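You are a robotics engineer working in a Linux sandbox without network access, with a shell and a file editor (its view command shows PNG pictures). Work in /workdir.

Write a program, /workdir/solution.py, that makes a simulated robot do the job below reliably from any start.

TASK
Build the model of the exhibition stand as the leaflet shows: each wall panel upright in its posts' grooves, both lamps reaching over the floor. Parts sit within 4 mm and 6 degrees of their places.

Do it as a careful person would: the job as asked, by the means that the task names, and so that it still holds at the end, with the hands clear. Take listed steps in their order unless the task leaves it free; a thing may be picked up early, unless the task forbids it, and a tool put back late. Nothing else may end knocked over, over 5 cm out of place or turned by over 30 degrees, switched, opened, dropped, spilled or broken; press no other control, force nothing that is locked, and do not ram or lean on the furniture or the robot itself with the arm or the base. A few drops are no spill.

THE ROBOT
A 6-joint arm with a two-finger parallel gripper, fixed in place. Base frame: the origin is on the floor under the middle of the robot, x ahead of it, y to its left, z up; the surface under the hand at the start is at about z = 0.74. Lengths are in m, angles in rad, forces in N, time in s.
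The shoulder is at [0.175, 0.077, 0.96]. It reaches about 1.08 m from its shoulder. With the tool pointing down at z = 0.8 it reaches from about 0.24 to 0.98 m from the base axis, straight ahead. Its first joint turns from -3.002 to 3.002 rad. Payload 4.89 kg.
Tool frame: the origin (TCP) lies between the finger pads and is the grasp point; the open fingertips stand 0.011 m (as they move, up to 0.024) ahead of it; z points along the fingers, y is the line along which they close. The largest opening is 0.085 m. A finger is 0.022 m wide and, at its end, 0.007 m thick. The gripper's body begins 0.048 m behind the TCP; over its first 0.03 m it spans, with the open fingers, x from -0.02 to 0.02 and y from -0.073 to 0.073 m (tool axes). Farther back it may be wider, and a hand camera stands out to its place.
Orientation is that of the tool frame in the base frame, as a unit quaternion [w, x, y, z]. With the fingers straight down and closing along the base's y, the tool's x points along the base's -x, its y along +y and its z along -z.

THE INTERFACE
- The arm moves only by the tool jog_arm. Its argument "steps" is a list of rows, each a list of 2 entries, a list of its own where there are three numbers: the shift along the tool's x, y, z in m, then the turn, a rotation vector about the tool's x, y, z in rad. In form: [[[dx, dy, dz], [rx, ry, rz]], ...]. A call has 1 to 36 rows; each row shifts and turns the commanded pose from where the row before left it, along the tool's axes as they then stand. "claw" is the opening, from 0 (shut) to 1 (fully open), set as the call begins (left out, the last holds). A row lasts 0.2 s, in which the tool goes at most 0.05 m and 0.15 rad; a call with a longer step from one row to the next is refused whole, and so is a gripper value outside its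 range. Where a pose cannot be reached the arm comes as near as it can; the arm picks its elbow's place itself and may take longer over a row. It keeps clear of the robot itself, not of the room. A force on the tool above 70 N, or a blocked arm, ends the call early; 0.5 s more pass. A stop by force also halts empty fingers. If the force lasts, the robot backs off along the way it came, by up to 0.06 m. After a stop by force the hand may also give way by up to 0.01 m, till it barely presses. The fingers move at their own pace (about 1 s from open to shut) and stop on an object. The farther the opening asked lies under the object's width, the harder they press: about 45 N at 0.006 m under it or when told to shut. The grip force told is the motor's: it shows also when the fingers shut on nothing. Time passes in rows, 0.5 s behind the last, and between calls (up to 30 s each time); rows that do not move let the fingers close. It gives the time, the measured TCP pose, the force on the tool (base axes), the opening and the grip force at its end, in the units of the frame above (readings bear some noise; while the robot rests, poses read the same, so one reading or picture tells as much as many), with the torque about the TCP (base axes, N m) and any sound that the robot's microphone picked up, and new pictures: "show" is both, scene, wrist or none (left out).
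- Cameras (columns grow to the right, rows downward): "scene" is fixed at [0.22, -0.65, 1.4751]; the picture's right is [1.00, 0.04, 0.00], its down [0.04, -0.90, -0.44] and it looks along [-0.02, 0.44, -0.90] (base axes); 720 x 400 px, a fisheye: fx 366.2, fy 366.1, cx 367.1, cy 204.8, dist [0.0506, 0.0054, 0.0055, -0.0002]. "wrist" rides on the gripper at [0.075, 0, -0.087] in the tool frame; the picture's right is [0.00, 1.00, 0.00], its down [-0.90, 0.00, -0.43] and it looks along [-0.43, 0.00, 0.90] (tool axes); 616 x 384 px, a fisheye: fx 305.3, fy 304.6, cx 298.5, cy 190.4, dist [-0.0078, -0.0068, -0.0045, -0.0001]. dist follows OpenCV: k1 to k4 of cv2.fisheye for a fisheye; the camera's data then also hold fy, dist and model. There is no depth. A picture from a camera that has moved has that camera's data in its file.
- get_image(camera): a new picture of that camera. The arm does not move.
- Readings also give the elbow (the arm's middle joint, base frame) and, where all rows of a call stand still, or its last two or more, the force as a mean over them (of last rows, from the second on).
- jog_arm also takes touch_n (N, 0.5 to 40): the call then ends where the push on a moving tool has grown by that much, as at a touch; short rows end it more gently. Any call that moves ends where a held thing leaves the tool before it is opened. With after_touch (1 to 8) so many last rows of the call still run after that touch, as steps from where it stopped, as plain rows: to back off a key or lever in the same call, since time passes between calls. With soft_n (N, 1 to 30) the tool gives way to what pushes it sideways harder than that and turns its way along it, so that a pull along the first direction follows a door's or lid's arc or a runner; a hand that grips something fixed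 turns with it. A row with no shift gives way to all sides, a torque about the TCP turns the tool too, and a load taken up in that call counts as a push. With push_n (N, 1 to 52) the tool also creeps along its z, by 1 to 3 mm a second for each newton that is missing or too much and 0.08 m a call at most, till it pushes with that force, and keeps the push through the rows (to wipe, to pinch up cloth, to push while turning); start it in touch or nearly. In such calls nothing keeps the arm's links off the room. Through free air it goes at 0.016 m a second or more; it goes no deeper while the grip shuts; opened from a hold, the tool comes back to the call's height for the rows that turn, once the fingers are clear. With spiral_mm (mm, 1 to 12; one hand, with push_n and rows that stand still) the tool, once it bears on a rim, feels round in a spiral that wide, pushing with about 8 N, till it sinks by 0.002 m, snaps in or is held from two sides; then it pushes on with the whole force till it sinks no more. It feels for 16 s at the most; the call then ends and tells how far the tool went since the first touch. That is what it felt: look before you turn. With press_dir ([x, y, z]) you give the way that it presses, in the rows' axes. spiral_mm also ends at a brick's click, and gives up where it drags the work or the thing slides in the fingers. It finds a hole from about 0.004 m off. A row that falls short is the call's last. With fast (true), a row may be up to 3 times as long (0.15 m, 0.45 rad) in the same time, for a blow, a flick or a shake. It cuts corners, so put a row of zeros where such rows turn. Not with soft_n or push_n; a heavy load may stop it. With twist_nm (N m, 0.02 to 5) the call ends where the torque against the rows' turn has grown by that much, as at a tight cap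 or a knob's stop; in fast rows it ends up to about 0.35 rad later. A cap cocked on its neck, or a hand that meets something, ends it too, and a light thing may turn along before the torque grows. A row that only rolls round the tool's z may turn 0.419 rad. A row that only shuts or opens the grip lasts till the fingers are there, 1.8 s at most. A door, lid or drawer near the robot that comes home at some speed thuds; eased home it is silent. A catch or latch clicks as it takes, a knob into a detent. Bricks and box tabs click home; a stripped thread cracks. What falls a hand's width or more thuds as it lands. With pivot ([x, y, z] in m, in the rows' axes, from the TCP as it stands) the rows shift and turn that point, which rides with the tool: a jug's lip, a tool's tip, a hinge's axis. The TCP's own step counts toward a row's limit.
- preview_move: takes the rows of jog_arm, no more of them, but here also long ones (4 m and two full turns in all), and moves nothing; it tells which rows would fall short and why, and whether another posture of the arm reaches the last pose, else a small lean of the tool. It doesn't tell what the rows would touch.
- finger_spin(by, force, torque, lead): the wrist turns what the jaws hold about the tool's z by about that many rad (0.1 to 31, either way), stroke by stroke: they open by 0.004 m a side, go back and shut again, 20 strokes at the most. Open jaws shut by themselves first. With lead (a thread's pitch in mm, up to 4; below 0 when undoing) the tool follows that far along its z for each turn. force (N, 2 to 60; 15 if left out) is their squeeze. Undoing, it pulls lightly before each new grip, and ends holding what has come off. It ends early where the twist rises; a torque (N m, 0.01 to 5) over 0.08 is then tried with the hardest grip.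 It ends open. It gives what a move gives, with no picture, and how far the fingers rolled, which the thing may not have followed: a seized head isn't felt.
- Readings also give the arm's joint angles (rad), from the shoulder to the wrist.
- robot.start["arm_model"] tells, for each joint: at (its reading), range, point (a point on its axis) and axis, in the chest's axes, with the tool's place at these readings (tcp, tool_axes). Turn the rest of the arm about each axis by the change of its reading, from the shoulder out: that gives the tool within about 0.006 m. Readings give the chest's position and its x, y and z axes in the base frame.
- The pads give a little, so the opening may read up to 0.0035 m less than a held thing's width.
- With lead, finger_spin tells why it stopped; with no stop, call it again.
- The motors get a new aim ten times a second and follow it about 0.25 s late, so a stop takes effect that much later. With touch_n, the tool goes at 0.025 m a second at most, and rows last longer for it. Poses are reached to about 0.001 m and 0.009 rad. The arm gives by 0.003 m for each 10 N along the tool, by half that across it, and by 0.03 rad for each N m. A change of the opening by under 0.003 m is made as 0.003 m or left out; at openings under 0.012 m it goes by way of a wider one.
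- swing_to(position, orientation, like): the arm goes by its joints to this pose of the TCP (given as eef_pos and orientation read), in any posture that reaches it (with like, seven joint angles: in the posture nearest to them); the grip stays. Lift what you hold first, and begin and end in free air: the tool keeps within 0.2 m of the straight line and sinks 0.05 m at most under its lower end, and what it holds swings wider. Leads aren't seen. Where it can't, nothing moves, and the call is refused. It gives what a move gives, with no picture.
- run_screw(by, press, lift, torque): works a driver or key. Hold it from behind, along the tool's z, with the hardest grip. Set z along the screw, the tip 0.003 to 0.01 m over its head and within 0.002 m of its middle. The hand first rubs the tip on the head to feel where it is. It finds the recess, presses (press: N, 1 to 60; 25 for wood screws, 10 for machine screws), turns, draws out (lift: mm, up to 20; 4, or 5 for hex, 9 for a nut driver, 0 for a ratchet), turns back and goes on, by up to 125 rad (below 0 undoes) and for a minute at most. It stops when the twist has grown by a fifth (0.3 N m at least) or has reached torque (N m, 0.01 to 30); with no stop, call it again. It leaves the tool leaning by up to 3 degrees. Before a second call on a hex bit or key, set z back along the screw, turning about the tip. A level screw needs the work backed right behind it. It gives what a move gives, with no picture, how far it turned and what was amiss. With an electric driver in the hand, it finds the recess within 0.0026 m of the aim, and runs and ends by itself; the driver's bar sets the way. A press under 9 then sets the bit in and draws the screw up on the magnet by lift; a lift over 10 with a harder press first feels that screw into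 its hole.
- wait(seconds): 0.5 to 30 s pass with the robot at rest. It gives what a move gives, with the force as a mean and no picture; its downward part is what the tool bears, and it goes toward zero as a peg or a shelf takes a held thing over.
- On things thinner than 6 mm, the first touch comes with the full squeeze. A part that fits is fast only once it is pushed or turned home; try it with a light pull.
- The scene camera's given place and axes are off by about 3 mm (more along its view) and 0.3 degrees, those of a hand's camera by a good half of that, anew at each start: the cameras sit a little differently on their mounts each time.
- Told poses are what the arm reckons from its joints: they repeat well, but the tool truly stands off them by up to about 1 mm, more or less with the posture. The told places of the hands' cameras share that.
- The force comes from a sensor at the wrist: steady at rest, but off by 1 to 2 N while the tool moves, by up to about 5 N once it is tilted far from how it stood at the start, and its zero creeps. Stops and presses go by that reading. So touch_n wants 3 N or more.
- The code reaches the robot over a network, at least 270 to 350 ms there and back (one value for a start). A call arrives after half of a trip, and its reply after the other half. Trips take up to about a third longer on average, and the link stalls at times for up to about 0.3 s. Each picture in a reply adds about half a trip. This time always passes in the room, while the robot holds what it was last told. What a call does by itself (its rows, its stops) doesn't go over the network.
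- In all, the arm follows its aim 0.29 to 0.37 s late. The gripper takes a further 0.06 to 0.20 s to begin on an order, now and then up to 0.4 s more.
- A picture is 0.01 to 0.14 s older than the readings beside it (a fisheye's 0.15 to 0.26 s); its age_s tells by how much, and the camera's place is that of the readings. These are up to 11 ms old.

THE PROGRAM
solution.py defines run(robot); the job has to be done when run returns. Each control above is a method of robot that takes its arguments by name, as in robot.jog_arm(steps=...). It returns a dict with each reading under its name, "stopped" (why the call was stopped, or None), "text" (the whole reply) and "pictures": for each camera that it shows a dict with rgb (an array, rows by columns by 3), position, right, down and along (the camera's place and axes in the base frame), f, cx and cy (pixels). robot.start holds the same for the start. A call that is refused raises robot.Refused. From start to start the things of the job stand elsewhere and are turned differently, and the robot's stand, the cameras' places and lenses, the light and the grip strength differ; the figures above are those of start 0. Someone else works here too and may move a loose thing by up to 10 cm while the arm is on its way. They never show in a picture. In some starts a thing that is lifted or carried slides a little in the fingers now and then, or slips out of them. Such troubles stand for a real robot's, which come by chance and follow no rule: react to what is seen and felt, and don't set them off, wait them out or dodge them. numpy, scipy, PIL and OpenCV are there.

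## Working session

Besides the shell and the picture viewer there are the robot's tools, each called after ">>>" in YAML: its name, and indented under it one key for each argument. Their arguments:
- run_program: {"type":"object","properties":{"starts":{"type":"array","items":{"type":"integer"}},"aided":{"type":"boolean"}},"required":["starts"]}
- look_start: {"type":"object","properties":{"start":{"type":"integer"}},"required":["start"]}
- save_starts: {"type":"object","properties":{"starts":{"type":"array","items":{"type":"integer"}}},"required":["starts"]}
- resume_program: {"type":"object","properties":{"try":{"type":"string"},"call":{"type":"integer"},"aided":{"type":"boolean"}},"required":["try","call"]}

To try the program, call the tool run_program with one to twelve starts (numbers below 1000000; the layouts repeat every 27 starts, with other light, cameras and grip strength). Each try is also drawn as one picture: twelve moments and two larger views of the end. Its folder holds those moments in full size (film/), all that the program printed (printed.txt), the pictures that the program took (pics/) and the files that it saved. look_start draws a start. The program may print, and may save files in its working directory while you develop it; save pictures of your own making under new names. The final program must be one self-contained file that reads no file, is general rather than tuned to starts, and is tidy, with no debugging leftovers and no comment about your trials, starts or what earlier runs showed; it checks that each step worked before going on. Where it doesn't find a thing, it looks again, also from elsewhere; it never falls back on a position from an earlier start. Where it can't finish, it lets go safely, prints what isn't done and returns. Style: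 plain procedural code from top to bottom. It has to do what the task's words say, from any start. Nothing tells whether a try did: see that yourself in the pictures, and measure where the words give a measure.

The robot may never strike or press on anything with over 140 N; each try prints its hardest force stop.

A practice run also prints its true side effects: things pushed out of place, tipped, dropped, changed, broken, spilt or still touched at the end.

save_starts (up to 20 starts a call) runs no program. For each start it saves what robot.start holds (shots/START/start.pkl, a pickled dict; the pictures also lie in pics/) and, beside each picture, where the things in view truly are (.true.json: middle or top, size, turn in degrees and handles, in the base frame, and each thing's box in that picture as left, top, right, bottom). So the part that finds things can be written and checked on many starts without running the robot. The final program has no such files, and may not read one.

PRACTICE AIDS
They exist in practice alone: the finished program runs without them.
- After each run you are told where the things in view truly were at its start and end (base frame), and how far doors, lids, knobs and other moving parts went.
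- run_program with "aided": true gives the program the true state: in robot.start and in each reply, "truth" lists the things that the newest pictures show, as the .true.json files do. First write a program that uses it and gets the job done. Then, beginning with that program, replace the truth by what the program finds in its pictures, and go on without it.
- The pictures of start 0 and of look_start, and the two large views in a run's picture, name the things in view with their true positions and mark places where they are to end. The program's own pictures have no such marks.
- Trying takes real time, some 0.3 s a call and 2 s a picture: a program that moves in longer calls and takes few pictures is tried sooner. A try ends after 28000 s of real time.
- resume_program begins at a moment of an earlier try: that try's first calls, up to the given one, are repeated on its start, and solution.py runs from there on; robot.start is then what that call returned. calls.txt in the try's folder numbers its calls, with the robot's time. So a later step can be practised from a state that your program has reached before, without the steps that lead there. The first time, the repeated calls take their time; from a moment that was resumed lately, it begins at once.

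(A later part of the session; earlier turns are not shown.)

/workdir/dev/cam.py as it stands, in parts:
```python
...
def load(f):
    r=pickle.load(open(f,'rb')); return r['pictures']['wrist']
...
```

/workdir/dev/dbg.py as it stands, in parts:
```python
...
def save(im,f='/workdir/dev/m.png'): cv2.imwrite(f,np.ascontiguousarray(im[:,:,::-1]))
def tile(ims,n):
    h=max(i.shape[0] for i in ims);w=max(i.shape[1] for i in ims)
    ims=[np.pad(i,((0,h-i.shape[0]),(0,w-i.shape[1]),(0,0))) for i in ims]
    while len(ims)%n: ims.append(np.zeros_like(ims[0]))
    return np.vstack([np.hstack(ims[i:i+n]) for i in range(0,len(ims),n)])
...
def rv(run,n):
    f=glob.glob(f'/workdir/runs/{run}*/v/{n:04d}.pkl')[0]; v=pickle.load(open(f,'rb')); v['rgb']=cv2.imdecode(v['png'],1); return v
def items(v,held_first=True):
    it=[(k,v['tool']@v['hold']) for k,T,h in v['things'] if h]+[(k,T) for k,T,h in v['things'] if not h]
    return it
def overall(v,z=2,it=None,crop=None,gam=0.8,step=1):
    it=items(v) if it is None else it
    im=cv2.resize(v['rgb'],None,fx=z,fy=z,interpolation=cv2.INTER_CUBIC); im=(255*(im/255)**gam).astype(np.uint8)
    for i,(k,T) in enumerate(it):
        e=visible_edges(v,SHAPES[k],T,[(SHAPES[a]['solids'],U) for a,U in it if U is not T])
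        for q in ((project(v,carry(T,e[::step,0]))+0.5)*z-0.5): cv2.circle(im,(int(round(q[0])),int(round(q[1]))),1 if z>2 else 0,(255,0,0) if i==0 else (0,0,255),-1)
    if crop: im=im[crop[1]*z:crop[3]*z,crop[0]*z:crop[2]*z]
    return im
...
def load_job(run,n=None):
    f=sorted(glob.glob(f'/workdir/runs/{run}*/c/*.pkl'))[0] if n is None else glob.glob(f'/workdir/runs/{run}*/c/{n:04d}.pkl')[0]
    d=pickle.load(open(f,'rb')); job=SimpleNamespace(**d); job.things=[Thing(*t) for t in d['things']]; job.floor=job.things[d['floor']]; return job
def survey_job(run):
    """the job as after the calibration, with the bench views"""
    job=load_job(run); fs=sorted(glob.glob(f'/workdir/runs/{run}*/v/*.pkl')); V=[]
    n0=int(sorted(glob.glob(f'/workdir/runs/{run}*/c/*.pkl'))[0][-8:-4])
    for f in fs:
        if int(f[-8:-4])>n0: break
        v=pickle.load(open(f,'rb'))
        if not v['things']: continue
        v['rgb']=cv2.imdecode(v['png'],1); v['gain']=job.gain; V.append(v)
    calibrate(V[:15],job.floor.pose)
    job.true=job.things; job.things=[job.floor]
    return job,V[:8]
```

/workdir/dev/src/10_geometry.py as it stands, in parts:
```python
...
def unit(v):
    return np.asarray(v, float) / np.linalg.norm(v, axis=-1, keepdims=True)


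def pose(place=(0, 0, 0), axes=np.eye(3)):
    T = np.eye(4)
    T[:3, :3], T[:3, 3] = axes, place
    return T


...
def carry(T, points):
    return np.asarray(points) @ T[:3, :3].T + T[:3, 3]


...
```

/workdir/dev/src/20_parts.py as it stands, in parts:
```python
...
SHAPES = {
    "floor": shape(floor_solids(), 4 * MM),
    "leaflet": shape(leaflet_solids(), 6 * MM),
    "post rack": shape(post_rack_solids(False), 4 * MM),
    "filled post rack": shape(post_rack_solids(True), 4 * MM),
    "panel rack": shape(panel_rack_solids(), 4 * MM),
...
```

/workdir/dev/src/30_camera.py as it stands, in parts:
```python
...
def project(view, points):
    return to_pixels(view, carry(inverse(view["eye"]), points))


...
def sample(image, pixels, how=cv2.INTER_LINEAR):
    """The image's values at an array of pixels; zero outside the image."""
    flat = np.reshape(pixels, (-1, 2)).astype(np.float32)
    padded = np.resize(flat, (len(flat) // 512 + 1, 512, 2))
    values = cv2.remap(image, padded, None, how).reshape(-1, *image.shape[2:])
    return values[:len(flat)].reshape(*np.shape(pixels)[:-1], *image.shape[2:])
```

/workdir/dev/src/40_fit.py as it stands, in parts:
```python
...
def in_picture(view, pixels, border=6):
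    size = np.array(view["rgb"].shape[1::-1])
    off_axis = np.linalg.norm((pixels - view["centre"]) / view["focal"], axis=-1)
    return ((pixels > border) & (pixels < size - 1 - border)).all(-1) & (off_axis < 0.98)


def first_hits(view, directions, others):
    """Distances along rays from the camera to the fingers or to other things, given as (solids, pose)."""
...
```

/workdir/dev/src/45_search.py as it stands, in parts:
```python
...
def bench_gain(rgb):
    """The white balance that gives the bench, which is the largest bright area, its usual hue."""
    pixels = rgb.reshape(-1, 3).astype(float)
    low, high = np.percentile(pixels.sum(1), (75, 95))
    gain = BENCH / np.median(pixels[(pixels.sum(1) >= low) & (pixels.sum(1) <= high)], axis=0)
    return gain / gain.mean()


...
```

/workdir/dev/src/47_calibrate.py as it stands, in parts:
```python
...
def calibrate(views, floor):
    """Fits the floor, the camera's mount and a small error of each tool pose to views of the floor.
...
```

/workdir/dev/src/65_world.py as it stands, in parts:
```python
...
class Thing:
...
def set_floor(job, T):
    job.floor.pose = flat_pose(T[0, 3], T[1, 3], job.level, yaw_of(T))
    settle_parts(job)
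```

>>> run_program:
  starts: [218,219,220,221,222,223,224,225,206,210,211,212]
  aided: true

```text
start 218: the program ran to its end; ended at 69 s after 18 calls; force stops 0; side effects: none; picture: runs/022_start218/film.png
truly, at the start (base frame, m): model floor middle [0.546, 0.641, 0.754], turned -52.0 degrees; grooved post middle [0.704, 0.449, 0.821], turned -45.0 degrees; grooved post middle [0.739, 0.414, 0.821], turned -45.0 degrees; grooved post middle [0.739, 0.484, 0.821], turned -45.0 degrees; grooved post middle [0.774, 0.449, 0.821], turned -45.0 degrees; grooved post middle [0.774, 0.52, 0.821], turned -45.0 degrees; grooved post middle [0.81, 0.484, 0.821], turned -45.0 degrees; white wall panel middle [0.242, 0.765, 0.804], turned -45.0 degrees; orange wall panel middle [0.284, 0.807, 0.804], turned -45.0 degrees; teal wall panel middle [0.327, 0.85, 0.804], turned -45.0 degrees; purple wall panel middle [0.366, 0.89, 0.804], turned -45.0 degrees; model counter middle [0.689, 0.341, 0.766], turned -120.0 degrees; model plinth middle [0.567, 0.304, 0.765], turned -37.0 degrees; model tower middle [0.36, 0.525, 0.778], turned -59.0 degrees; model table middle [0.555, 0.361, 0.769], turned 147.0 degrees; fascia beam middle [0.431, 0.524, 0.751], turned -45.0 degrees
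truly, at the end (base frame, m): model floor middle [0.546, 0.641, 0.754], turned -52.0 degrees; grooved post middle [0.704, 0.449, 0.821], turned -45.0 degrees; grooved post middle [0.739, 0.414, 0.821], turned -45.0 degrees; grooved post middle [0.739, 0.484, 0.821], turned -45.0 degrees; grooved post middle [0.774, 0.449, 0.821], turned -45.0 degrees; grooved post middle [0.774, 0.52, 0.821], turned -45.0 degrees; grooved post middle [0.81, 0.484, 0.821], turned -45.0 degrees; white wall panel middle [0.242, 0.765, 0.804], turned -45.0 degrees; orange wall panel middle [0.284, 0.807, 0.804], turned -45.0 degrees; teal wall panel middle [0.327, 0.85, 0.804], turned -45.0 degrees; purple wall panel middle [0.366, 0.89, 0.804], turned -45.0 degrees; model counter middle [0.689, 0.341, 0.766], turned -120.0 degrees; model plinth middle [0.567, 0.304, 0.765], turned -37.0 degrees; model tower middle [0.36, 0.525, 0.778], turned -59.0 degrees; model table middle [0.555, 0.361, 0.769], turned 147.0 degrees; fascia beam middle [0.431, 0.524, 0.751], turned -45.0 degrees

start 219: the program crashed; ended at 163 s after 34 calls; force stops 0; side effects: none; picture: runs/022_start219/film.png
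truly, at the start (base frame, m): model floor middle [0.546, 0.585, 0.754], turned -51.0 degrees; grooved post middle [0.668, 0.414, 0.821], turned -45.0 degrees; grooved post middle [0.703, 0.379, 0.821], turned -45.0 degrees; grooved post middle [0.703, 0.449, 0.821], turned -45.0 degrees; grooved post middle [0.739, 0.414, 0.821], turned -45.0 degrees; grooved post middle [0.739, 0.485, 0.821], turned -45.0 degrees; grooved post middle [0.774, 0.449, 0.821], turned -45.0 degrees; white wall panel middle [0.206, 0.73, 0.804], turned -45.0 degrees; orange wall panel middle [0.249, 0.772, 0.804], turned -45.0 degrees; teal wall panel middle [0.291, 0.815, 0.804], turned -45.0 degrees; purple wall panel middle [0.331, 0.854, 0.804], turned -45.0 degrees; model counter middle [0.856, 0.274, 0.766], turned 77.0 degrees; model plinth middle [0.549, 0.297, 0.765], turned -75.0 degrees; model tower middle [0.729, 0.225, 0.778], turned 142.0 degrees; model table middle [0.5, 0.378, 0.769], turned -73.0 degrees; fascia beam middle [0.316, 0.516, 0.751], turned 138.0 degrees
truly, at the end (base frame, m): model floor middle [0.546, 0.585, 0.754], turned -51.0 degrees; grooved post middle [0.668, 0.414, 0.821], turned -45.0 degrees; grooved post middle [0.703, 0.379, 0.821], turned -45.0 degrees; grooved post middle [0.703, 0.449, 0.821], turned -45.0 degrees; grooved post middle [0.739, 0.414, 0.821], turned -45.0 degrees; grooved post middle [0.739, 0.485, 0.821], turned -45.0 degrees; grooved post middle [0.774, 0.449, 0.821], turned -45.0 degrees; white wall panel middle [0.206, 0.73, 0.804], turned -45.0 degrees; orange wall panel middle [0.249, 0.772, 0.804], turned -45.0 degrees; teal wall panel middle [0.291, 0.815, 0.804], turned -45.0 degrees; purple wall panel middle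 [0.331, 0.854, 0.804], turned -45.0 degrees; model counter middle [0.856, 0.274, 0.766], turned 77.0 degrees; model plinth middle [0.549, 0.297, 0.765], turned -75.0 degrees; model tower middle [0.729, 0.225, 0.778], turned 142.0 degrees; model table middle [0.5, 0.378, 0.769], turned -73.0 degrees; fascia beam middle [0.316, 0.516, 0.751], turned 138.0 degrees
Traceback (most recent call last):
  File "solution.py", line 1568, in run
    survey(job)
    ~~~~~~^^^^^
  File "solution.py", line 1122, in survey
    raise Trouble(f"the {missing[0]} is not to be seen")
<run_path>.Trouble: the leaflet is not to be seen

start 220: the program ran to its end; ended at 66 s after 18 calls; force stops 0; side effects: none; picture: runs/022_start220/film.png
truly, at the start (base frame, m): model floor middle [0.535, 0.572, 0.754], turned -44.0 degrees; grooved post middle [0.704, 0.378, 0.821], turned -45.0 degrees; grooved post middle [0.739, 0.343, 0.821], turned -45.0 degrees; grooved post middle [0.739, 0.414, 0.821], turned -45.0 degrees; grooved post middle [0.774, 0.378, 0.821], turned -45.0 degrees; grooved post middle [0.774, 0.449, 0.821], turned -45.0 degrees; grooved post middle [0.81, 0.414, 0.821], turned -45.0 degrees; white wall panel middle [0.242, 0.694, 0.804], turned -45.0 degrees; orange wall panel middle [0.284, 0.737, 0.804], turned -45.0 degrees; teal wall panel middle [0.327, 0.779, 0.804], turned -45.0 degrees; purple wall panel middle [0.366, 0.819, 0.804], turned -45.0 degrees; model counter middle [0.89, 0.26, 0.766], turned -101.0 degrees; model plinth middle [0.842, 0.617, 0.765], turned -96.0 degrees; model tower middle [0.848, 0.336, 0.778], turned -143.0 degrees; model table middle [0.682, 0.136, 0.769], turned 112.0 degrees; fascia beam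 middle [0.424, 0.448, 0.751], turned 137.0 degrees
truly, at the end (base frame, m): model floor middle [0.535, 0.572, 0.754], turned -44.0 degrees; grooved post middle [0.704, 0.378, 0.821], turned -45.0 degrees; grooved post middle [0.739, 0.343, 0.821], turned -45.0 degrees; grooved post middle [0.739, 0.414, 0.821], turned -45.0 degrees; grooved post middle [0.774, 0.378, 0.821], turned -45.0 degrees; grooved post middle [0.774, 0.449, 0.821], turned -45.0 degrees; grooved post middle [0.81, 0.414, 0.821], turned -45.0 degrees; orange wall panel middle [0.284, 0.737, 0.804], turned -45.0 degrees; teal wall panel middle [0.327, 0.779, 0.804], turned -45.0 degrees; purple wall panel middle [0.366, 0.819, 0.804], turned -45.0 degrees; model counter middle [0.89, 0.26, 0.766], turned -101.0 degrees; model plinth middle [0.842, 0.617, 0.765], turned -96.0 degrees; model tower middle [0.848, 0.336, 0.778], turned -143.0 degrees; model table middle [0.682, 0.136, 0.769], turned 112.0 degrees; fascia beam middle [0.424, 0.448, 0.751], turned 137.0 degrees; model lamp middle [0.654, 0.209, 0.751], turned 79.0 degrees

start 221: the program ran to its end; ended at 66 s after 18 calls; force stops 0; side effects: none; picture: runs/022_start221/film.png
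truly, at the start (base frame, m): model floor middle [0.485, 0.671, 0.754], turned -46.0 degrees; grooved post middle [0.668, 0.485, 0.821], turned -45.0 degrees; grooved post middle [0.703, 0.449, 0.821], turned -45.0 degrees; grooved post middle [0.703, 0.52, 0.821], turned -45.0 degrees; grooved post middle [0.739, 0.485, 0.821], turned -45.0 degrees; grooved post middle [0.739, 0.555, 0.821], turned -45.0 degrees; grooved post middle [0.774, 0.52, 0.821], turned -45.0 degrees; white wall panel middle [0.206, 0.8, 0.804], turned -45.0 degrees; orange wall panel middle [0.249, 0.843, 0.804], turned -45.0 degrees; teal wall panel middle [0.291, 0.885, 0.804], turned -45.0 degrees; purple wall panel middle [0.331, 0.925, 0.804], turned -45.0 degrees; model counter middle [0.734, 0.245, 0.766], turned 69.0 degrees; model plinth middle [0.763, 0.404, 0.765], turned 102.0 degrees; model tower middle [0.617, 0.401, 0.778], turned 90.0 degrees; model table middle [0.569, 0.349, 0.769], turned -31.0 degrees; fascia beam middle [0.359, 0.552, 0.751], turned 144.0 degrees
truly, at the end (base frame, m): model floor middle [0.485, 0.671, 0.754], turned -46.0 degrees; grooved post middle [0.668, 0.485, 0.821], turned -45.0 degrees; grooved post middle [0.703, 0.449, 0.821], turned -45.0 degrees; grooved post middle [0.703, 0.52, 0.821], turned -45.0 degrees; grooved post middle [0.739, 0.485, 0.821], turned -45.0 degrees; grooved post middle [0.739, 0.555, 0.821], turned -45.0 degrees; grooved post middle [0.774, 0.52, 0.821], turned -45.0 degrees; white wall panel middle [0.206, 0.8, 0.804], turned -45.0 degrees; orange wall panel middle [0.249, 0.843, 0.804], turned -45.0 degrees; teal wall panel middle [0.291, 0.885, 0.804], turned -45.0 degrees; purple wall panel middle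 [0.331, 0.925, 0.804], turned -45.0 degrees; model counter middle [0.734, 0.245, 0.766], turned 69.0 degrees; model plinth middle [0.763, 0.404, 0.765], turned 102.0 degrees; model tower middle [0.617, 0.401, 0.778], turned 90.0 degrees; model table middle [0.569, 0.349, 0.769], turned -31.0 degrees; fascia beam middle [0.359, 0.552, 0.751], turned 144.0 degrees

start 222: the program ran to its end; ended at 67 s after 18 calls; force stops 0; side effects: none; picture: runs/022_start222/film.png
truly, at the start (base frame, m): model floor middle [0.594, 0.594, 0.754], turned -47.0 degrees; grooved post middle [0.739, 0.414, 0.821], turned -45.0 degrees; grooved post middle [0.774, 0.378, 0.821], turned -45.0 degrees; grooved post middle [0.774, 0.449, 0.821], turned -45.0 degrees; grooved post middle [0.81, 0.414, 0.821], turned -45.0 degrees; grooved post middle [0.81, 0.484, 0.821], turned -45.0 degrees; grooved post middle [0.845, 0.449, 0.821], turned -45.0 degrees; white wall panel middle [0.277, 0.73, 0.804], turned -45.0 degrees; orange wall panel middle [0.32, 0.772, 0.804], turned -45.0 degrees; teal wall panel middle [0.362, 0.815, 0.804], turned -45.0 degrees; purple wall panel middle [0.402, 0.854, 0.804], turned -45.0 degrees; model counter middle [0.667, 0.337, 0.766], turned -105.0 degrees; model plinth middle [0.406, 0.54, 0.765], turned 35.0 degrees; model tower middle [0.933, 0.423, 0.778], turned -50.0 degrees; model table middle [0.513, 0.428, 0.769], turned 136.0 degrees; fascia beam middle [0.436, 0.434, 0.751], turned -46.0 degrees
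truly, at the end (base frame, m): model floor middle [0.594, 0.594, 0.754], turned -47.0 degrees; grooved post middle [0.739, 0.414, 0.821], turned -45.0 degrees; grooved post middle [0.774, 0.378, 0.821], turned -45.0 degrees; grooved post middle [0.774, 0.449, 0.821], turned -45.0 degrees; grooved post middle [0.81, 0.414, 0.821], turned -45.0 degrees; grooved post middle [0.81, 0.484, 0.821], turned -45.0 degrees; grooved post middle [0.845, 0.449, 0.821], turned -45.0 degrees; white wall panel middle [0.277, 0.73, 0.804], turned -45.0 degrees; orange wall panel middle [0.32, 0.772, 0.804], turned -45.0 degrees; teal wall panel middle [0.362, 0.815, 0.804], turned -45.0 degrees; purple wall panel middle [0.402, 0.854, 0.804], turned -45.0 degrees; model counter middle [0.667, 0.337, 0.766], turned -105.0 degrees; model plinth middle [0.406, 0.54, 0.765], turned 35.0 degrees; model tower middle [0.933, 0.423, 0.778], turned -50.0 degrees; model table middle [0.513, 0.428, 0.769], turned 136.0 degrees; fascia beam middle [0.436, 0.434, 0.751], turned -46.0 degrees

start 223: the program ran to its end; ended at 65 s after 18 calls; force stops 0; side effects: none; picture: runs/022_start223/film.png
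truly, at the start (base frame, m): model floor middle [0.41, 0.591, 0.754], turned -43.0 degrees; grooved post middle [0.562, 0.449, 0.821], turned -45.0 degrees; grooved post middle [0.598, 0.414, 0.821], turned -45.0 degrees; grooved post middle [0.598, 0.484, 0.821], turned -45.0 degrees; grooved post middle [0.633, 0.449, 0.821], turned -45.0 degrees; grooved post middle [0.633, 0.52, 0.821], turned -45.0 degrees; grooved post middle [0.668, 0.484, 0.821], turned -45.0 degrees; white wall panel middle [0.1, 0.765, 0.804], turned -45.0 degrees; orange wall panel middle [0.143, 0.807, 0.804], turned -45.0 degrees; teal wall panel middle [0.185, 0.85, 0.804], turned -45.0 degrees; purple wall panel middle [0.225, 0.89, 0.804], turned -45.0 degrees; model counter middle [0.414, 0.34, 0.766], turned -102.0 degrees; model plinth middle [0.7, 0.364, 0.765], turned 140.0 degrees; model tower middle [0.479, 0.285, 0.778], turned 159.0 degrees; model table middle [0.74, 0.421, 0.769], turned -5.0 degrees; fascia beam middle [0.209, 0.538, 0.751], turned -46.0 degrees
truly, at the end (base frame, m): model floor middle [0.41, 0.591, 0.754], turned -43.0 degrees; grooved post middle [0.562, 0.449, 0.821], turned -45.0 degrees; grooved post middle [0.598, 0.414, 0.821], turned -45.0 degrees; grooved post middle [0.598, 0.484, 0.821], turned -45.0 degrees; grooved post middle [0.633, 0.449, 0.821], turned -45.0 degrees; grooved post middle [0.633, 0.52, 0.821], turned -45.0 degrees; grooved post middle [0.668, 0.484, 0.821], turned -45.0 degrees; white wall panel middle [0.1, 0.765, 0.804], turned -45.0 degrees; orange wall panel middle [0.143, 0.807, 0.804], turned -45.0 degrees; teal wall panel middle [0.185, 0.85, 0.804], turned -45.0 degrees; purple wall panel middle [0.225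, 0.89, 0.804], turned -45.0 degrees; model counter middle [0.414, 0.34, 0.766], turned -102.0 degrees; model plinth middle [0.7, 0.364, 0.765], turned 140.0 degrees; model tower middle [0.479, 0.285, 0.778], turned 159.0 degrees; model table middle [0.74, 0.421, 0.769], turned -5.0 degrees; fascia beam middle [0.209, 0.538, 0.751], turned -46.0 degrees

start 224: the program ran to its end; ended at 69 s after 18 calls; force stops 0; side effects: none; picture: runs/022_start224/film.png
truly, at the start (base frame, m): model floor middle [0.477, 0.55, 0.754], turned -42.0 degrees; grooved post middle [0.633, 0.378, 0.821], turned -45.0 degrees; grooved post middle [0.668, 0.343, 0.821], turned -45.0 degrees; grooved post middle [0.668, 0.414, 0.821], turned -45.0 degrees; grooved post middle [0.704, 0.378, 0.821], turned -45.0 degrees; grooved post middle [0.704, 0.449, 0.821], turned -45.0 degrees; grooved post middle [0.739, 0.414, 0.821], turned -45.0 degrees; white wall panel middle [0.171, 0.694, 0.804], turned -45.0 degrees; orange wall panel middle [0.213, 0.737, 0.804], turned -45.0 degrees; teal wall panel middle [0.256, 0.779, 0.804], turned -45.0 degrees; purple wall panel middle [0.296, 0.819, 0.804], turned -45.0 degrees; model counter middle [0.577, 0.235, 0.766], turned 82.0 degrees; model plinth middle [0.833, 0.564, 0.765], turned 53.0 degrees; model tower middle [0.774, 0.322, 0.778], turned -122.0 degrees; model table middle [0.817, 0.281, 0.769], turned 131.0 degrees; fascia beam middle [0.329, 0.439, 0.751], turned 134.0 degrees
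truly, at the end (base frame, m): model floor middle [0.477, 0.55, 0.754], turned -42.0 degrees; grooved post middle [0.633, 0.378, 0.821], turned -45.0 degrees; grooved post middle [0.668, 0.343, 0.821], turned -45.0 degrees; grooved post middle [0.668, 0.414, 0.821], turned -45.0 degrees; grooved post middle [0.704, 0.378, 0.821], turned -45.0 degrees; grooved post middle [0.704, 0.449, 0.821], turned -45.0 degrees; grooved post middle [0.739, 0.414, 0.821], turned -45.0 degrees; white wall panel middle [0.171, 0.694, 0.804], turned -45.0 degrees; orange wall panel middle [0.213, 0.737, 0.804], turned -45.0 degrees; teal wall panel middle [0.256, 0.779, 0.804], turned -45.0 degrees; purple wall panel middle [0.296, 0.819, 0.804], turned -45.0 degrees; model counter middle [0.577, 0.235, 0.766], turned 82.0 degrees; model plinth middle [0.833, 0.564, 0.765], turned 53.0 degrees; model tower middle [0.774, 0.322, 0.778], turned -122.0 degrees; model table middle [0.817, 0.281, 0.769], turned 131.0 degrees; fascia beam middle [0.329, 0.439, 0.751], turned 134.0 degrees

start 225: the program crashed; ended at 171 s after 36 calls; force stops 0; side effects: none; picture: runs/022_start225/film.png
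truly, at the start (base frame, m): model floor middle [0.494, 0.64, 0.754], turned 147.0 degrees; grooved post middle [0.633, 0.449, 0.821], turned -45.0 degrees; grooved post middle [0.668, 0.414, 0.821], turned -45.0 degrees; grooved post middle [0.668, 0.484, 0.821], turned -45.0 degrees; grooved post middle [0.704, 0.449, 0.821], turned -45.0 degrees; grooved post middle [0.704, 0.52, 0.821], turned -45.0 degrees; grooved post middle [0.739, 0.484, 0.821], turned -45.0 degrees; white wall panel middle [0.171, 0.765, 0.804], turned -45.0 degrees; orange wall panel middle [0.213, 0.807, 0.804], turned -45.0 degrees; teal wall panel middle [0.256, 0.85, 0.804], turned -45.0 degrees; purple wall panel middle [0.296, 0.89, 0.804], turned -45.0 degrees; model counter middle [0.522, 0.345, 0.766], turned -93.0 degrees; model plinth middle [0.943, 0.462, 0.765], turned -134.0 degrees; model tower middle [0.672, 0.151, 0.778], turned -2.0 degrees; model table middle [0.747, 0.373, 0.769], turned 102.0 degrees; fascia beam middle [0.196, 0.623, 0.751], turned -41.0 degrees
truly, at the end (base frame, m): model floor middle [0.494, 0.64, 0.754], turned 147.0 degrees; grooved post middle [0.633, 0.449, 0.821], turned -45.0 degrees; grooved post middle [0.668, 0.414, 0.821], turned -45.0 degrees; grooved post middle [0.668, 0.484, 0.821], turned -45.0 degrees; grooved post middle [0.704, 0.449, 0.821], turned -45.0 degrees; grooved post middle [0.704, 0.52, 0.821], turned -45.0 degrees; grooved post middle [0.739, 0.484, 0.821], turned -45.0 degrees; white wall panel middle [0.171, 0.765, 0.804], turned -45.0 degrees; orange wall panel middle [0.213, 0.807, 0.804], turned -45.0 degrees; teal wall panel middle [0.256, 0.85, 0.804], turned -45.0 degrees; purple wall panel middle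 [0.296, 0.89, 0.804], turned -45.0 degrees; model counter middle [0.522, 0.345, 0.766], turned -93.0 degrees; model plinth middle [0.943, 0.462, 0.765], turned -134.0 degrees; model tower middle [0.672, 0.151, 0.778], turned -2.0 degrees; model table middle [0.747, 0.373, 0.769], turned 102.0 degrees; fascia beam middle [0.196, 0.623, 0.751], turned -41.0 degrees
Traceback (most recent call last):
  File "solution.py", line 1568, in run
    survey(job)
    ~~~~~~^^^^^
  File "solution.py", line 1122, in survey
    raise Trouble(f"the {missing[0]} is not to be seen")
<run_path>.Trouble: the table is not to be seen

start 206: the program ran to its end; ended at 65 s after 18 calls; force stops 0; side effects: none; picture: runs/022_start206/film.png
truly, at the start (base frame, m): model floor middle [0.47, 0.698, 0.754], turned -39.0 degrees; grooved post middle [0.633, 0.52, 0.821], turned -45.0 degrees; grooved post middle [0.668, 0.484, 0.821], turned -45.0 degrees; grooved post middle [0.668, 0.555, 0.821], turned -45.0 degrees; grooved post middle [0.704, 0.52, 0.821], turned -45.0 degrees; grooved post middle [0.704, 0.59, 0.821], turned -45.0 degrees; grooved post middle [0.739, 0.555, 0.821], turned -45.0 degrees; white wall panel middle [0.171, 0.836, 0.804], turned -45.0 degrees; orange wall panel middle [0.213, 0.878, 0.804], turned -45.0 degrees; teal wall panel middle [0.256, 0.921, 0.804], turned -45.0 degrees; purple wall panel middle [0.296, 0.96, 0.804], turned -45.0 degrees; model counter middle [0.808, 0.522, 0.766], turned -91.0 degrees; model plinth middle [0.479, 0.43, 0.765], turned -119.0 degrees; model tower middle [0.577, 0.407, 0.778], turned 104.0 degrees; model table middle [0.705, 0.282, 0.769], turned 48.0 degrees; fascia beam middle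 [0.312, 0.596, 0.751], turned 144.0 degrees
truly, at the end (base frame, m): model floor middle [0.47, 0.698, 0.754], turned -39.0 degrees; grooved post middle [0.633, 0.52, 0.821], turned -45.0 degrees; grooved post middle [0.668, 0.484, 0.821], turned -45.0 degrees; grooved post middle [0.668, 0.555, 0.821], turned -45.0 degrees; grooved post middle [0.704, 0.52, 0.821], turned -45.0 degrees; grooved post middle [0.704, 0.59, 0.821], turned -45.0 degrees; grooved post middle [0.739, 0.555, 0.821], turned -45.0 degrees; white wall panel middle [0.171, 0.836, 0.804], turned -45.0 degrees; orange wall panel middle [0.213, 0.878, 0.804], turned -45.0 degrees; teal wall panel middle [0.256, 0.921, 0.804], turned -45.0 degrees; purple wall panel middle [0.296, 0.96, 0.804], turned -45.0 degrees; model counter middle [0.808, 0.522, 0.766], turned -91.0 degrees; model plinth middle [0.479, 0.43, 0.765], turned -119.0 degrees; model tower middle [0.577, 0.407, 0.778], turned 104.0 degrees; model table middle [0.705, 0.282, 0.769], turned 48.0 degrees; fascia beam middle [0.312, 0.596, 0.751], turned 144.0 degrees

start 210: the program ran to its end; ended at 69 s after 18 calls; force stops 0; side effects: none; picture: runs/022_start210/film.png
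truly, at the start (base frame, m): model floor middle [0.55, 0.582, 0.754], turned 148.0 degrees; grooved post middle [0.704, 0.378, 0.821], turned -45.0 degrees; grooved post middle [0.739, 0.343, 0.821], turned -45.0 degrees; grooved post middle [0.739, 0.414, 0.821], turned -45.0 degrees; grooved post middle [0.774, 0.378, 0.821], turned -45.0 degrees; grooved post middle [0.774, 0.449, 0.821], turned -45.0 degrees; grooved post middle [0.81, 0.414, 0.821], turned -45.0 degrees; white wall panel middle [0.242, 0.694, 0.804], turned -45.0 degrees; orange wall panel middle [0.284, 0.737, 0.804], turned -45.0 degrees; teal wall panel middle [0.327, 0.779, 0.804], turned -45.0 degrees; purple wall panel middle [0.366, 0.819, 0.804], turned -45.0 degrees; model counter middle [0.619, 0.301, 0.766], turned 150.0 degrees; model plinth middle [0.707, 0.28, 0.765], turned -34.0 degrees; model tower middle [0.864, 0.372, 0.778], turned -107.0 degrees; model table middle [0.926, 0.225, 0.769], turned -115.0 degrees; fascia beam middle [0.445, 0.383, 0.751], turned -47.0 degrees
truly, at the end (base frame, m): model floor middle [0.55, 0.582, 0.754], turned 148.0 degrees; grooved post middle [0.704, 0.378, 0.821], turned -45.0 degrees; grooved post middle [0.739, 0.343, 0.821], turned -45.0 degrees; grooved post middle [0.739, 0.414, 0.821], turned -45.0 degrees; grooved post middle [0.774, 0.378, 0.821], turned -45.0 degrees; grooved post middle [0.774, 0.449, 0.821], turned -45.0 degrees; grooved post middle [0.81, 0.414, 0.821], turned -45.0 degrees; white wall panel middle [0.242, 0.694, 0.804], turned -45.0 degrees; orange wall panel middle [0.284, 0.737, 0.804], turned -45.0 degrees; teal wall panel middle [0.327, 0.779, 0.804], turned -45.0 degrees; purple wall panel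 middle [0.366, 0.819, 0.804], turned -45.0 degrees; model counter middle [0.619, 0.301, 0.766], turned 150.0 degrees; model plinth middle [0.707, 0.28, 0.765], turned -34.0 degrees; model tower middle [0.864, 0.372, 0.778], turned -107.0 degrees; model table middle [0.926, 0.225, 0.769], turned -115.0 degrees; fascia beam middle [0.445, 0.383, 0.751], turned -47.0 degrees

start 211: the program ran to its end; ended at 65 s after 18 calls; force stops 0; side effects: none; picture: runs/022_start211/film.png
truly, at the start (base frame, m): model floor middle [0.612, 0.522, 0.754], turned -42.0 degrees; grooved post middle [0.739, 0.343, 0.821], turned -45.0 degrees; grooved post middle [0.774, 0.308, 0.821], turned -45.0 degrees; grooved post middle [0.774, 0.379, 0.821], turned -45.0 degrees; grooved post middle [0.81, 0.343, 0.821], turned -45.0 degrees; grooved post middle [0.809, 0.414, 0.821], turned -45.0 degrees; grooved post middle [0.845, 0.379, 0.821], turned -45.0 degrees; white wall panel middle [0.277, 0.659, 0.804], turned -45.0 degrees; orange wall panel middle [0.319, 0.702, 0.804], turned -45.0 degrees; teal wall panel middle [0.362, 0.744, 0.804], turned -45.0 degrees; purple wall panel middle [0.401, 0.784, 0.804], turned -45.0 degrees; model counter middle [0.621, 0.224, 0.766], turned -133.0 degrees; model plinth middle [0.725, 0.222, 0.765], turned 5.0 degrees; model tower middle [0.883, 0.513, 0.778], turned -147.0 degrees; model table middle [0.692, 0.281, 0.769], turned 136.0 degrees; fascia beam middle [0.496, 0.357, 0.751], turned -54.0 degrees
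truly, at the end (base frame, m): model floor middle [0.612, 0.522, 0.754], turned -42.0 degrees; grooved post middle [0.739, 0.343, 0.821], turned -45.0 degrees; grooved post middle [0.774, 0.308, 0.821], turned -45.0 degrees; grooved post middle [0.774, 0.379, 0.821], turned -45.0 degrees; grooved post middle [0.81, 0.343, 0.821], turned -45.0 degrees; grooved post middle [0.809, 0.414, 0.821], turned -45.0 degrees; grooved post middle [0.845, 0.379, 0.821], turned -45.0 degrees; white wall panel middle [0.277, 0.659, 0.804], turned -45.0 degrees; orange wall panel middle [0.319, 0.702, 0.804], turned -45.0 degrees; teal wall panel middle [0.362, 0.744, 0.804], turned -45.0 degrees; purple wall panel middle [0.401, 0.784, 0.804], turned -45.0 degrees; model counter middle [0.621, 0.224, 0.766], turned -133.0 degrees; model plinth middle [0.725, 0.222, 0.765], turned 5.0 degrees; model tower middle [0.883, 0.513, 0.778], turned -147.0 degrees; model table middle [0.692, 0.281, 0.769], turned 136.0 degrees; fascia beam middle [0.496, 0.357, 0.751], turned -54.0 degrees

start 212: the program ran to its end; ended at 66 s after 18 calls; force stops 0; side effects: none; picture: runs/022_start212/film.png
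truly, at the start (base frame, m): model floor middle [0.317, 0.631, 0.754], turned 146.0 degrees; grooved post middle [0.491, 0.449, 0.821], turned -45.0 degrees; grooved post middle [0.527, 0.414, 0.821], turned -45.0 degrees; grooved post middle [0.527, 0.484, 0.821], turned -45.0 degrees; grooved post middle [0.562, 0.449, 0.821], turned -45.0 degrees; grooved post middle [0.562, 0.52, 0.821], turned -45.0 degrees; grooved post middle [0.598, 0.484, 0.821], turned -45.0 degrees; white wall panel middle [0.03, 0.765, 0.804], turned -45.0 degrees; orange wall panel middle [0.072, 0.807, 0.804], turned -45.0 degrees; teal wall panel middle [0.115, 0.85, 0.804], turned -45.0 degrees; purple wall panel middle [0.154, 0.89, 0.804], turned -45.0 degrees; model counter middle [0.49, 0.251, 0.766], turned -54.0 degrees; model plinth middle [0.655, 0.477, 0.765], turned -129.0 degrees; model tower middle [0.668, 0.235, 0.778], turned 172.0 degrees; model table middle [0.514, 0.164, 0.769], turned -97.0 degrees; fascia beam middle [0.241, 0.429, 0.751], turned -49.0 degrees
truly, at the end (base frame, m): model floor middle [0.317, 0.631, 0.754], turned 146.0 degrees; grooved post middle [0.491, 0.449, 0.821], turned -45.0 degrees; grooved post middle [0.527, 0.414, 0.821], turned -45.0 degrees; grooved post middle [0.527, 0.484, 0.821], turned -45.0 degrees; grooved post middle [0.562, 0.449, 0.821], turned -45.0 degrees; grooved post middle [0.562, 0.52, 0.821], turned -45.0 degrees; grooved post middle [0.598, 0.484, 0.821], turned -45.0 degrees; white wall panel middle [0.03, 0.765, 0.804], turned -45.0 degrees; orange wall panel middle [0.072, 0.807, 0.804], turned -45.0 degrees; teal wall panel middle [0.115, 0.85, 0.804], turned -45.0 degrees; purple wall panel middle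 [0.154, 0.89, 0.804], turned -45.0 degrees; model counter middle [0.49, 0.251, 0.766], turned -54.0 degrees; model plinth middle [0.655, 0.477, 0.765], turned -129.0 degrees; model tower middle [0.668, 0.235, 0.778], turned 172.0 degrees; model table middle [0.514, 0.164, 0.769], turned -97.0 degrees; fascia beam middle [0.241, 0.429, 0.751], turned -49.0 degrees
```

```bash
cd /workdir/dev; grep "best" ../runs/022_start219/log.txt | grep -i "leaflet\|floor" | cut -c1-80; grep "best" ../runs/022_start225/log.txt | cut -c1-80; cat > t30.py <<'EOF'
from dbg import *
def pick(run,idx):
    fs=sorted(glob.glob(f'/workdir/runs/{run}/v/*.pkl')); return [overall(rv(run,int(fs[i][-8:-4])),1) for i in idx]
ims=pick('022_start219',(2,5,6))+pick('022_start225',(3,9,10))
save(cv2.resize(tile(ims,3),None,fx=.75,fy=.75,interpolation=cv2.INTER_AREA))
EOF
python3 t30.py
```

```text
[2]   best floor 0.73 [547.2 581.6 737.3] yaw -50.9 tilt [0.  0.1]
[10]   best floor 0.65 [547.6 581.8 737.2] yaw -50.9 tilt [-0.1  0.2]
[18]   best leaflet 0.29 [700.4 717.7 739.6] yaw -50.7 tilt [-0.1  0. ]
[26]   best leaflet 0.24 [698.8 717.4 740.6] yaw -51.3 tilt [-0. -0.]
[34]   best leaflet 0.14 [334.7  65.7 739.4] yaw -73.8 tilt [ 0. -0.]
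[2]   best floor 0.45 [493.5 638.1 738.4] yaw 146.5 tilt [-0.  0.]
[3]   best floor 0.37 [493.5 638.2 738.6] yaw 146.5 tilt [-0.   0.1]
[4]   best floor 0.66 [495.1 638.  739.4] yaw 146.6 tilt [-0. -0.]
[12]   best floor 0.55 [494.1 638.1 739.2] yaw 146.4 tilt [-0.2 -0. ]
[20]   best leaflet 0.42 [580.9 824.1 736.1] yaw -48.0 tilt [0.1 0. ]
[20]   best filled post rack 0.41 [685.6 466.2 738.9] yaw -44.9 tilt [0.  0.1]
[20]   best panel rack 0.12 [229.8 813.6 738.5] yaw -136.8 tilt [-0.  -0.1]
[20]   best beam 0.52 [195.7 622.6 739.4] yaw -40.6 tilt [ 0.1 -0. ]
[20]   best counter 0.52 [521.4 346.1 740.2] yaw 87.6 tilt [-0. -0.]
[20]   best tower 0.49 [673.  150.  738.2] yaw -1.8 tilt [-0.  0.]
[20]   best table 0.12 [811.  835.4 740.1] yaw -2.3 tilt [-0.  0.]
[20]   best plinth 0.38 [942.6 461.7 738.8] yaw -134.2 tilt [-0.  0.]
[20]   best lamp 0.39 [766.5 292.  739.9] yaw 133.6 tilt [0. 0.]
[20]   best lamp 0.37 [814.  536.3 739. ] yaw 113.6 tilt [-0. -0.]
[28]   best table 0.14 [811.2 837.8 740.2] yaw 0.8 tilt [-0.  0.]
[36]   best table 0.12 [640.  683.3 737.4] yaw 24.5 tilt [0. 0.]
```

View /workdir/dev/m.png

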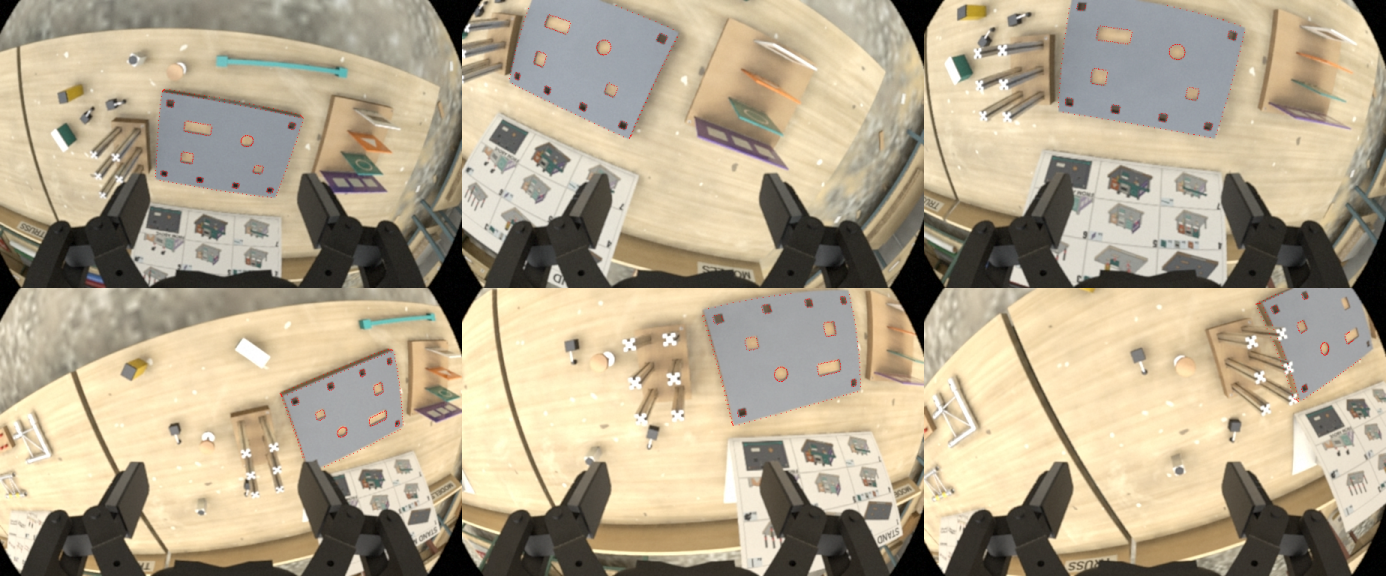

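```bash
cd /workdir/dev; python3 - <<'EOF'
s=open('dbg.py').read()
a=s.index('def survey_job')
s=s[:a]+'''def survey_job(run):
    """the job as after the calibration, with the bench views"""
    import os
    cache=f'/workdir/dev/cache/{run}.pkl'
    if not os.path.exists(cache):
        fs=sorted(glob.glob(f'/workdir/runs/{run}*/v/*.pkl')); V=[]
        cs=sorted(glob.glob(f'/workdir/runs/{run}*/c/*.pkl'))
        for f in fs:
            v=pickle.load(open(f,'rb'))
            if not v['things']: continue
            if len(v['things'])>1: things=v['things']; break
            V.append(v)
        for v in V: v['rgb']=cv2.imdecode(v['png'],1)
        floor,_=calibrate(V,V[-1]['things'][0][1])
        if cs: job=load_job(run); things=[(t.kind,t.pose) for t in job.things]; arm=job.arm
        else: things=[t[:2] for t in things]; arm=load_job('022_start218').arm
        for v in V: v.pop('slopes',0); v.pop('rgb')
        os.makedirs('/workdir/dev/cache',exist_ok=True); pickle.dump((V[:8],floor,things,arm),open(cache,'wb'))
    V,floor,things,arm=pickle.load(open(cache,'rb'))
    for v in V: v['rgb']=cv2.imdecode(v['png'],1)
    job=SimpleNamespace(arm=arm,level=floor[2,3],held=None,floor=Thing('floor',floor),true=[Thing(*t) for t in things],chance=np.random.default_rng(0))
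    job.things=[job.floor]; set_floor(job,floor); job.gain=np.median([bench_gain(v['rgb']) for v in V],axis=0)
    for v in V: v['gain']=job.gain
    return job,V
RUNS=[r.split('/')[-1] for r in sorted(glob.glob('/workdir/runs/019_*')+glob.glob('/workdir/runs/020_*')+glob.glob('/workdir/runs/022_*'))]
'''
open('dbg.py','w').write(s)
EOF
cat > t33.py <<'EOF'
from dbg import *
def tops(V,job,kinds):
    out={}
    for t in job.true:
        if t.kind not in kinds: continue
        form=SHAPES[t.kind]; faces,colours=form['faces'][:600],form['colours'][:600]
        P,N=carry(t.pose,faces[:,0]),faces[:,1]@t.pose[:3,:3].T
        oth=[(SHAPES[u.kind]['solids'],u.pose) for u in job.true]
        for v in V:
            s=P-v['eye'][:3,3]; px=project(v,P); ok=in_picture(v,px)&(N[:,2]>.4)&((unit(s)*N).sum(1)<-.25)&(first_hits(v,unit(s),oth)>np.linalg.norm(s,axis=1))
            for c in set(colours[ok]): out.setdefault(c,[]).extend(sample(v['rgb'],px[ok&(colours==c)]))
    return {c:np.median(x,0).astype(int) for c,x in out.items()}
R=[]
for run in RUNS:
    job,V=survey_job(run)
    px=np.concatenate([v['rgb'].reshape(-1,3)[::7] for v in V]).astype(float); lo,hi=np.percentile(px.sum(1),(75,95)); b=np.median(px[(px.sum(1)>=lo)&(px.sum(1)<=hi)],0).astype(int)
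    t=tops(V,job,('floor','beam','counter','table','leaflet','tower')); t['bench']=b; R.append((run,t))
pickle.dump(R,open('/tmp/col.pkl','wb'))
for run,t in sorted(R,key=lambda r:r[1]['slate'].sum()):
    print(run[-3:],*[' '.join(f'{x:3d}' for x in t.get(c,(0,0,0)))+' |' for c in ('slate','bench','white','cork','teal','paper','black')])
EOF
python3 t33.py
```

```text
221  97 101 106 | 170 154 123 | 218 218 216 | 184 153 116 |  75 136 131 | 144 141 130 |  72  71  70 |
203 100 106 110 | 173 159 128 | 219 221 217 | 180 150 113 |  75 136 130 | 148 146 134 |  74  74  72 |
223 100 109 116 | 176 169 138 | 220 231 231 | 185 160 123 |  69 138 135 | 150 153 144 |  72  77  78 |
224 106 111 115 | 185 170 137 | 241 242 240 | 201 170 128 |  79 147 141 | 163 159 148 |  82  83  82 |
200 110 114 117 | 190 173 137 | 232 231 226 | 200 165 123 |  86 147 140 | 164 159 145 |  81  81  79 |
205 109 115 120 | 190 177 143 | 232 235 233 | 186 157 119 |  74 142 136 | 166 165 152 |  85  86  85 |
220 113 114 120 | 195 174 141 | 254 249 245 | 214 172 130 |  89 157 151 | 171 162 149 |  88  85  84 |
210 108 115 125 | 187 173 144 | 235 237 240 | 190 161 127 |  84 148 147 | 164 163 157 |  84  86  89 |
rt0 110 118 125 | 191 181 149 | 244 250 250 | 204 175 133 |  87 155 151 | 167 167 157 |  80  82  82 |
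201 115 119 123 | 198 180 143 | 242 240 234 | 211 174 130 |  88 156 150 | 175 171 156 |  88  88  86 |
218 114 118 125 | 198 179 145 | 244 243 240 | 194 162 122 |  82 150 146 | 173 167 156 |  73  73  73 |
204 115 120 123 | 200 183 145 | 237 238 231 | 211 174 126 |  84 153 145 | 176 172 157 |  88  88  84 |
208 112 120 128 | 192 177 146 | 250 252 251 | 205 173 135 |  82 152 149 | 162 161 152 |  85  87  88 |
t10 115 121 126 | 199 183 147 | 252 252 250 | 212 178 135 |  87 154 147 | 175 172 159 |  86  84  81 |
207 117 123 129 | 201 183 146 | 243 241 239 | 205 170 128 |  83 158 153 | 179 175 160 |  81  81  80 |
202 116 124 130 | 191 177 142 | 248 251 247 | 196 165 124 |  82 155 151 | 161 160 148 |  86  88  86 |
209 117 123 130 | 198 182 149 | 240 241 240 | 205 173 135 |  85 156 151 | 168 166 155 |  85  87  88 |
222 115 121 134 | 197 182 154 | 231 231 238 | 191 160 126 |  83 145 148 | 174 171 166 |  87  86  89 |
212 119 127 130 | 200 186 147 | 248 252 245 | 200 170 125 |  90 165 154 | 174 173 159 |  88  91  88 |
206 124 131 136 | 208 191 153 | 253 254 253 | 211 176 130 |  87 160 153 | 180 177 162 |  95  96  91 |
rt1 128 134 140 | 215 200 164 | 255 255 254 | 238 200 152 | 100 178 170 | 172 171 158 | 106 107 106 |
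219 131 137 144 | 222 202 164 | 255 254 254 | 215 177 135 |  93 171 165 |   0   0   0 |  99  99  98 |
211 134 142 147 | 227 211 169 | 255 255 254 | 232 193 143 | 110 194 185 | 168 164 141 |  96  97  94 |
225 150 151 152 | 253 224 175 | 255 255 254 |   0   0   0 | 103 184 171 | 218 205 183 | 115 112 106 |
```

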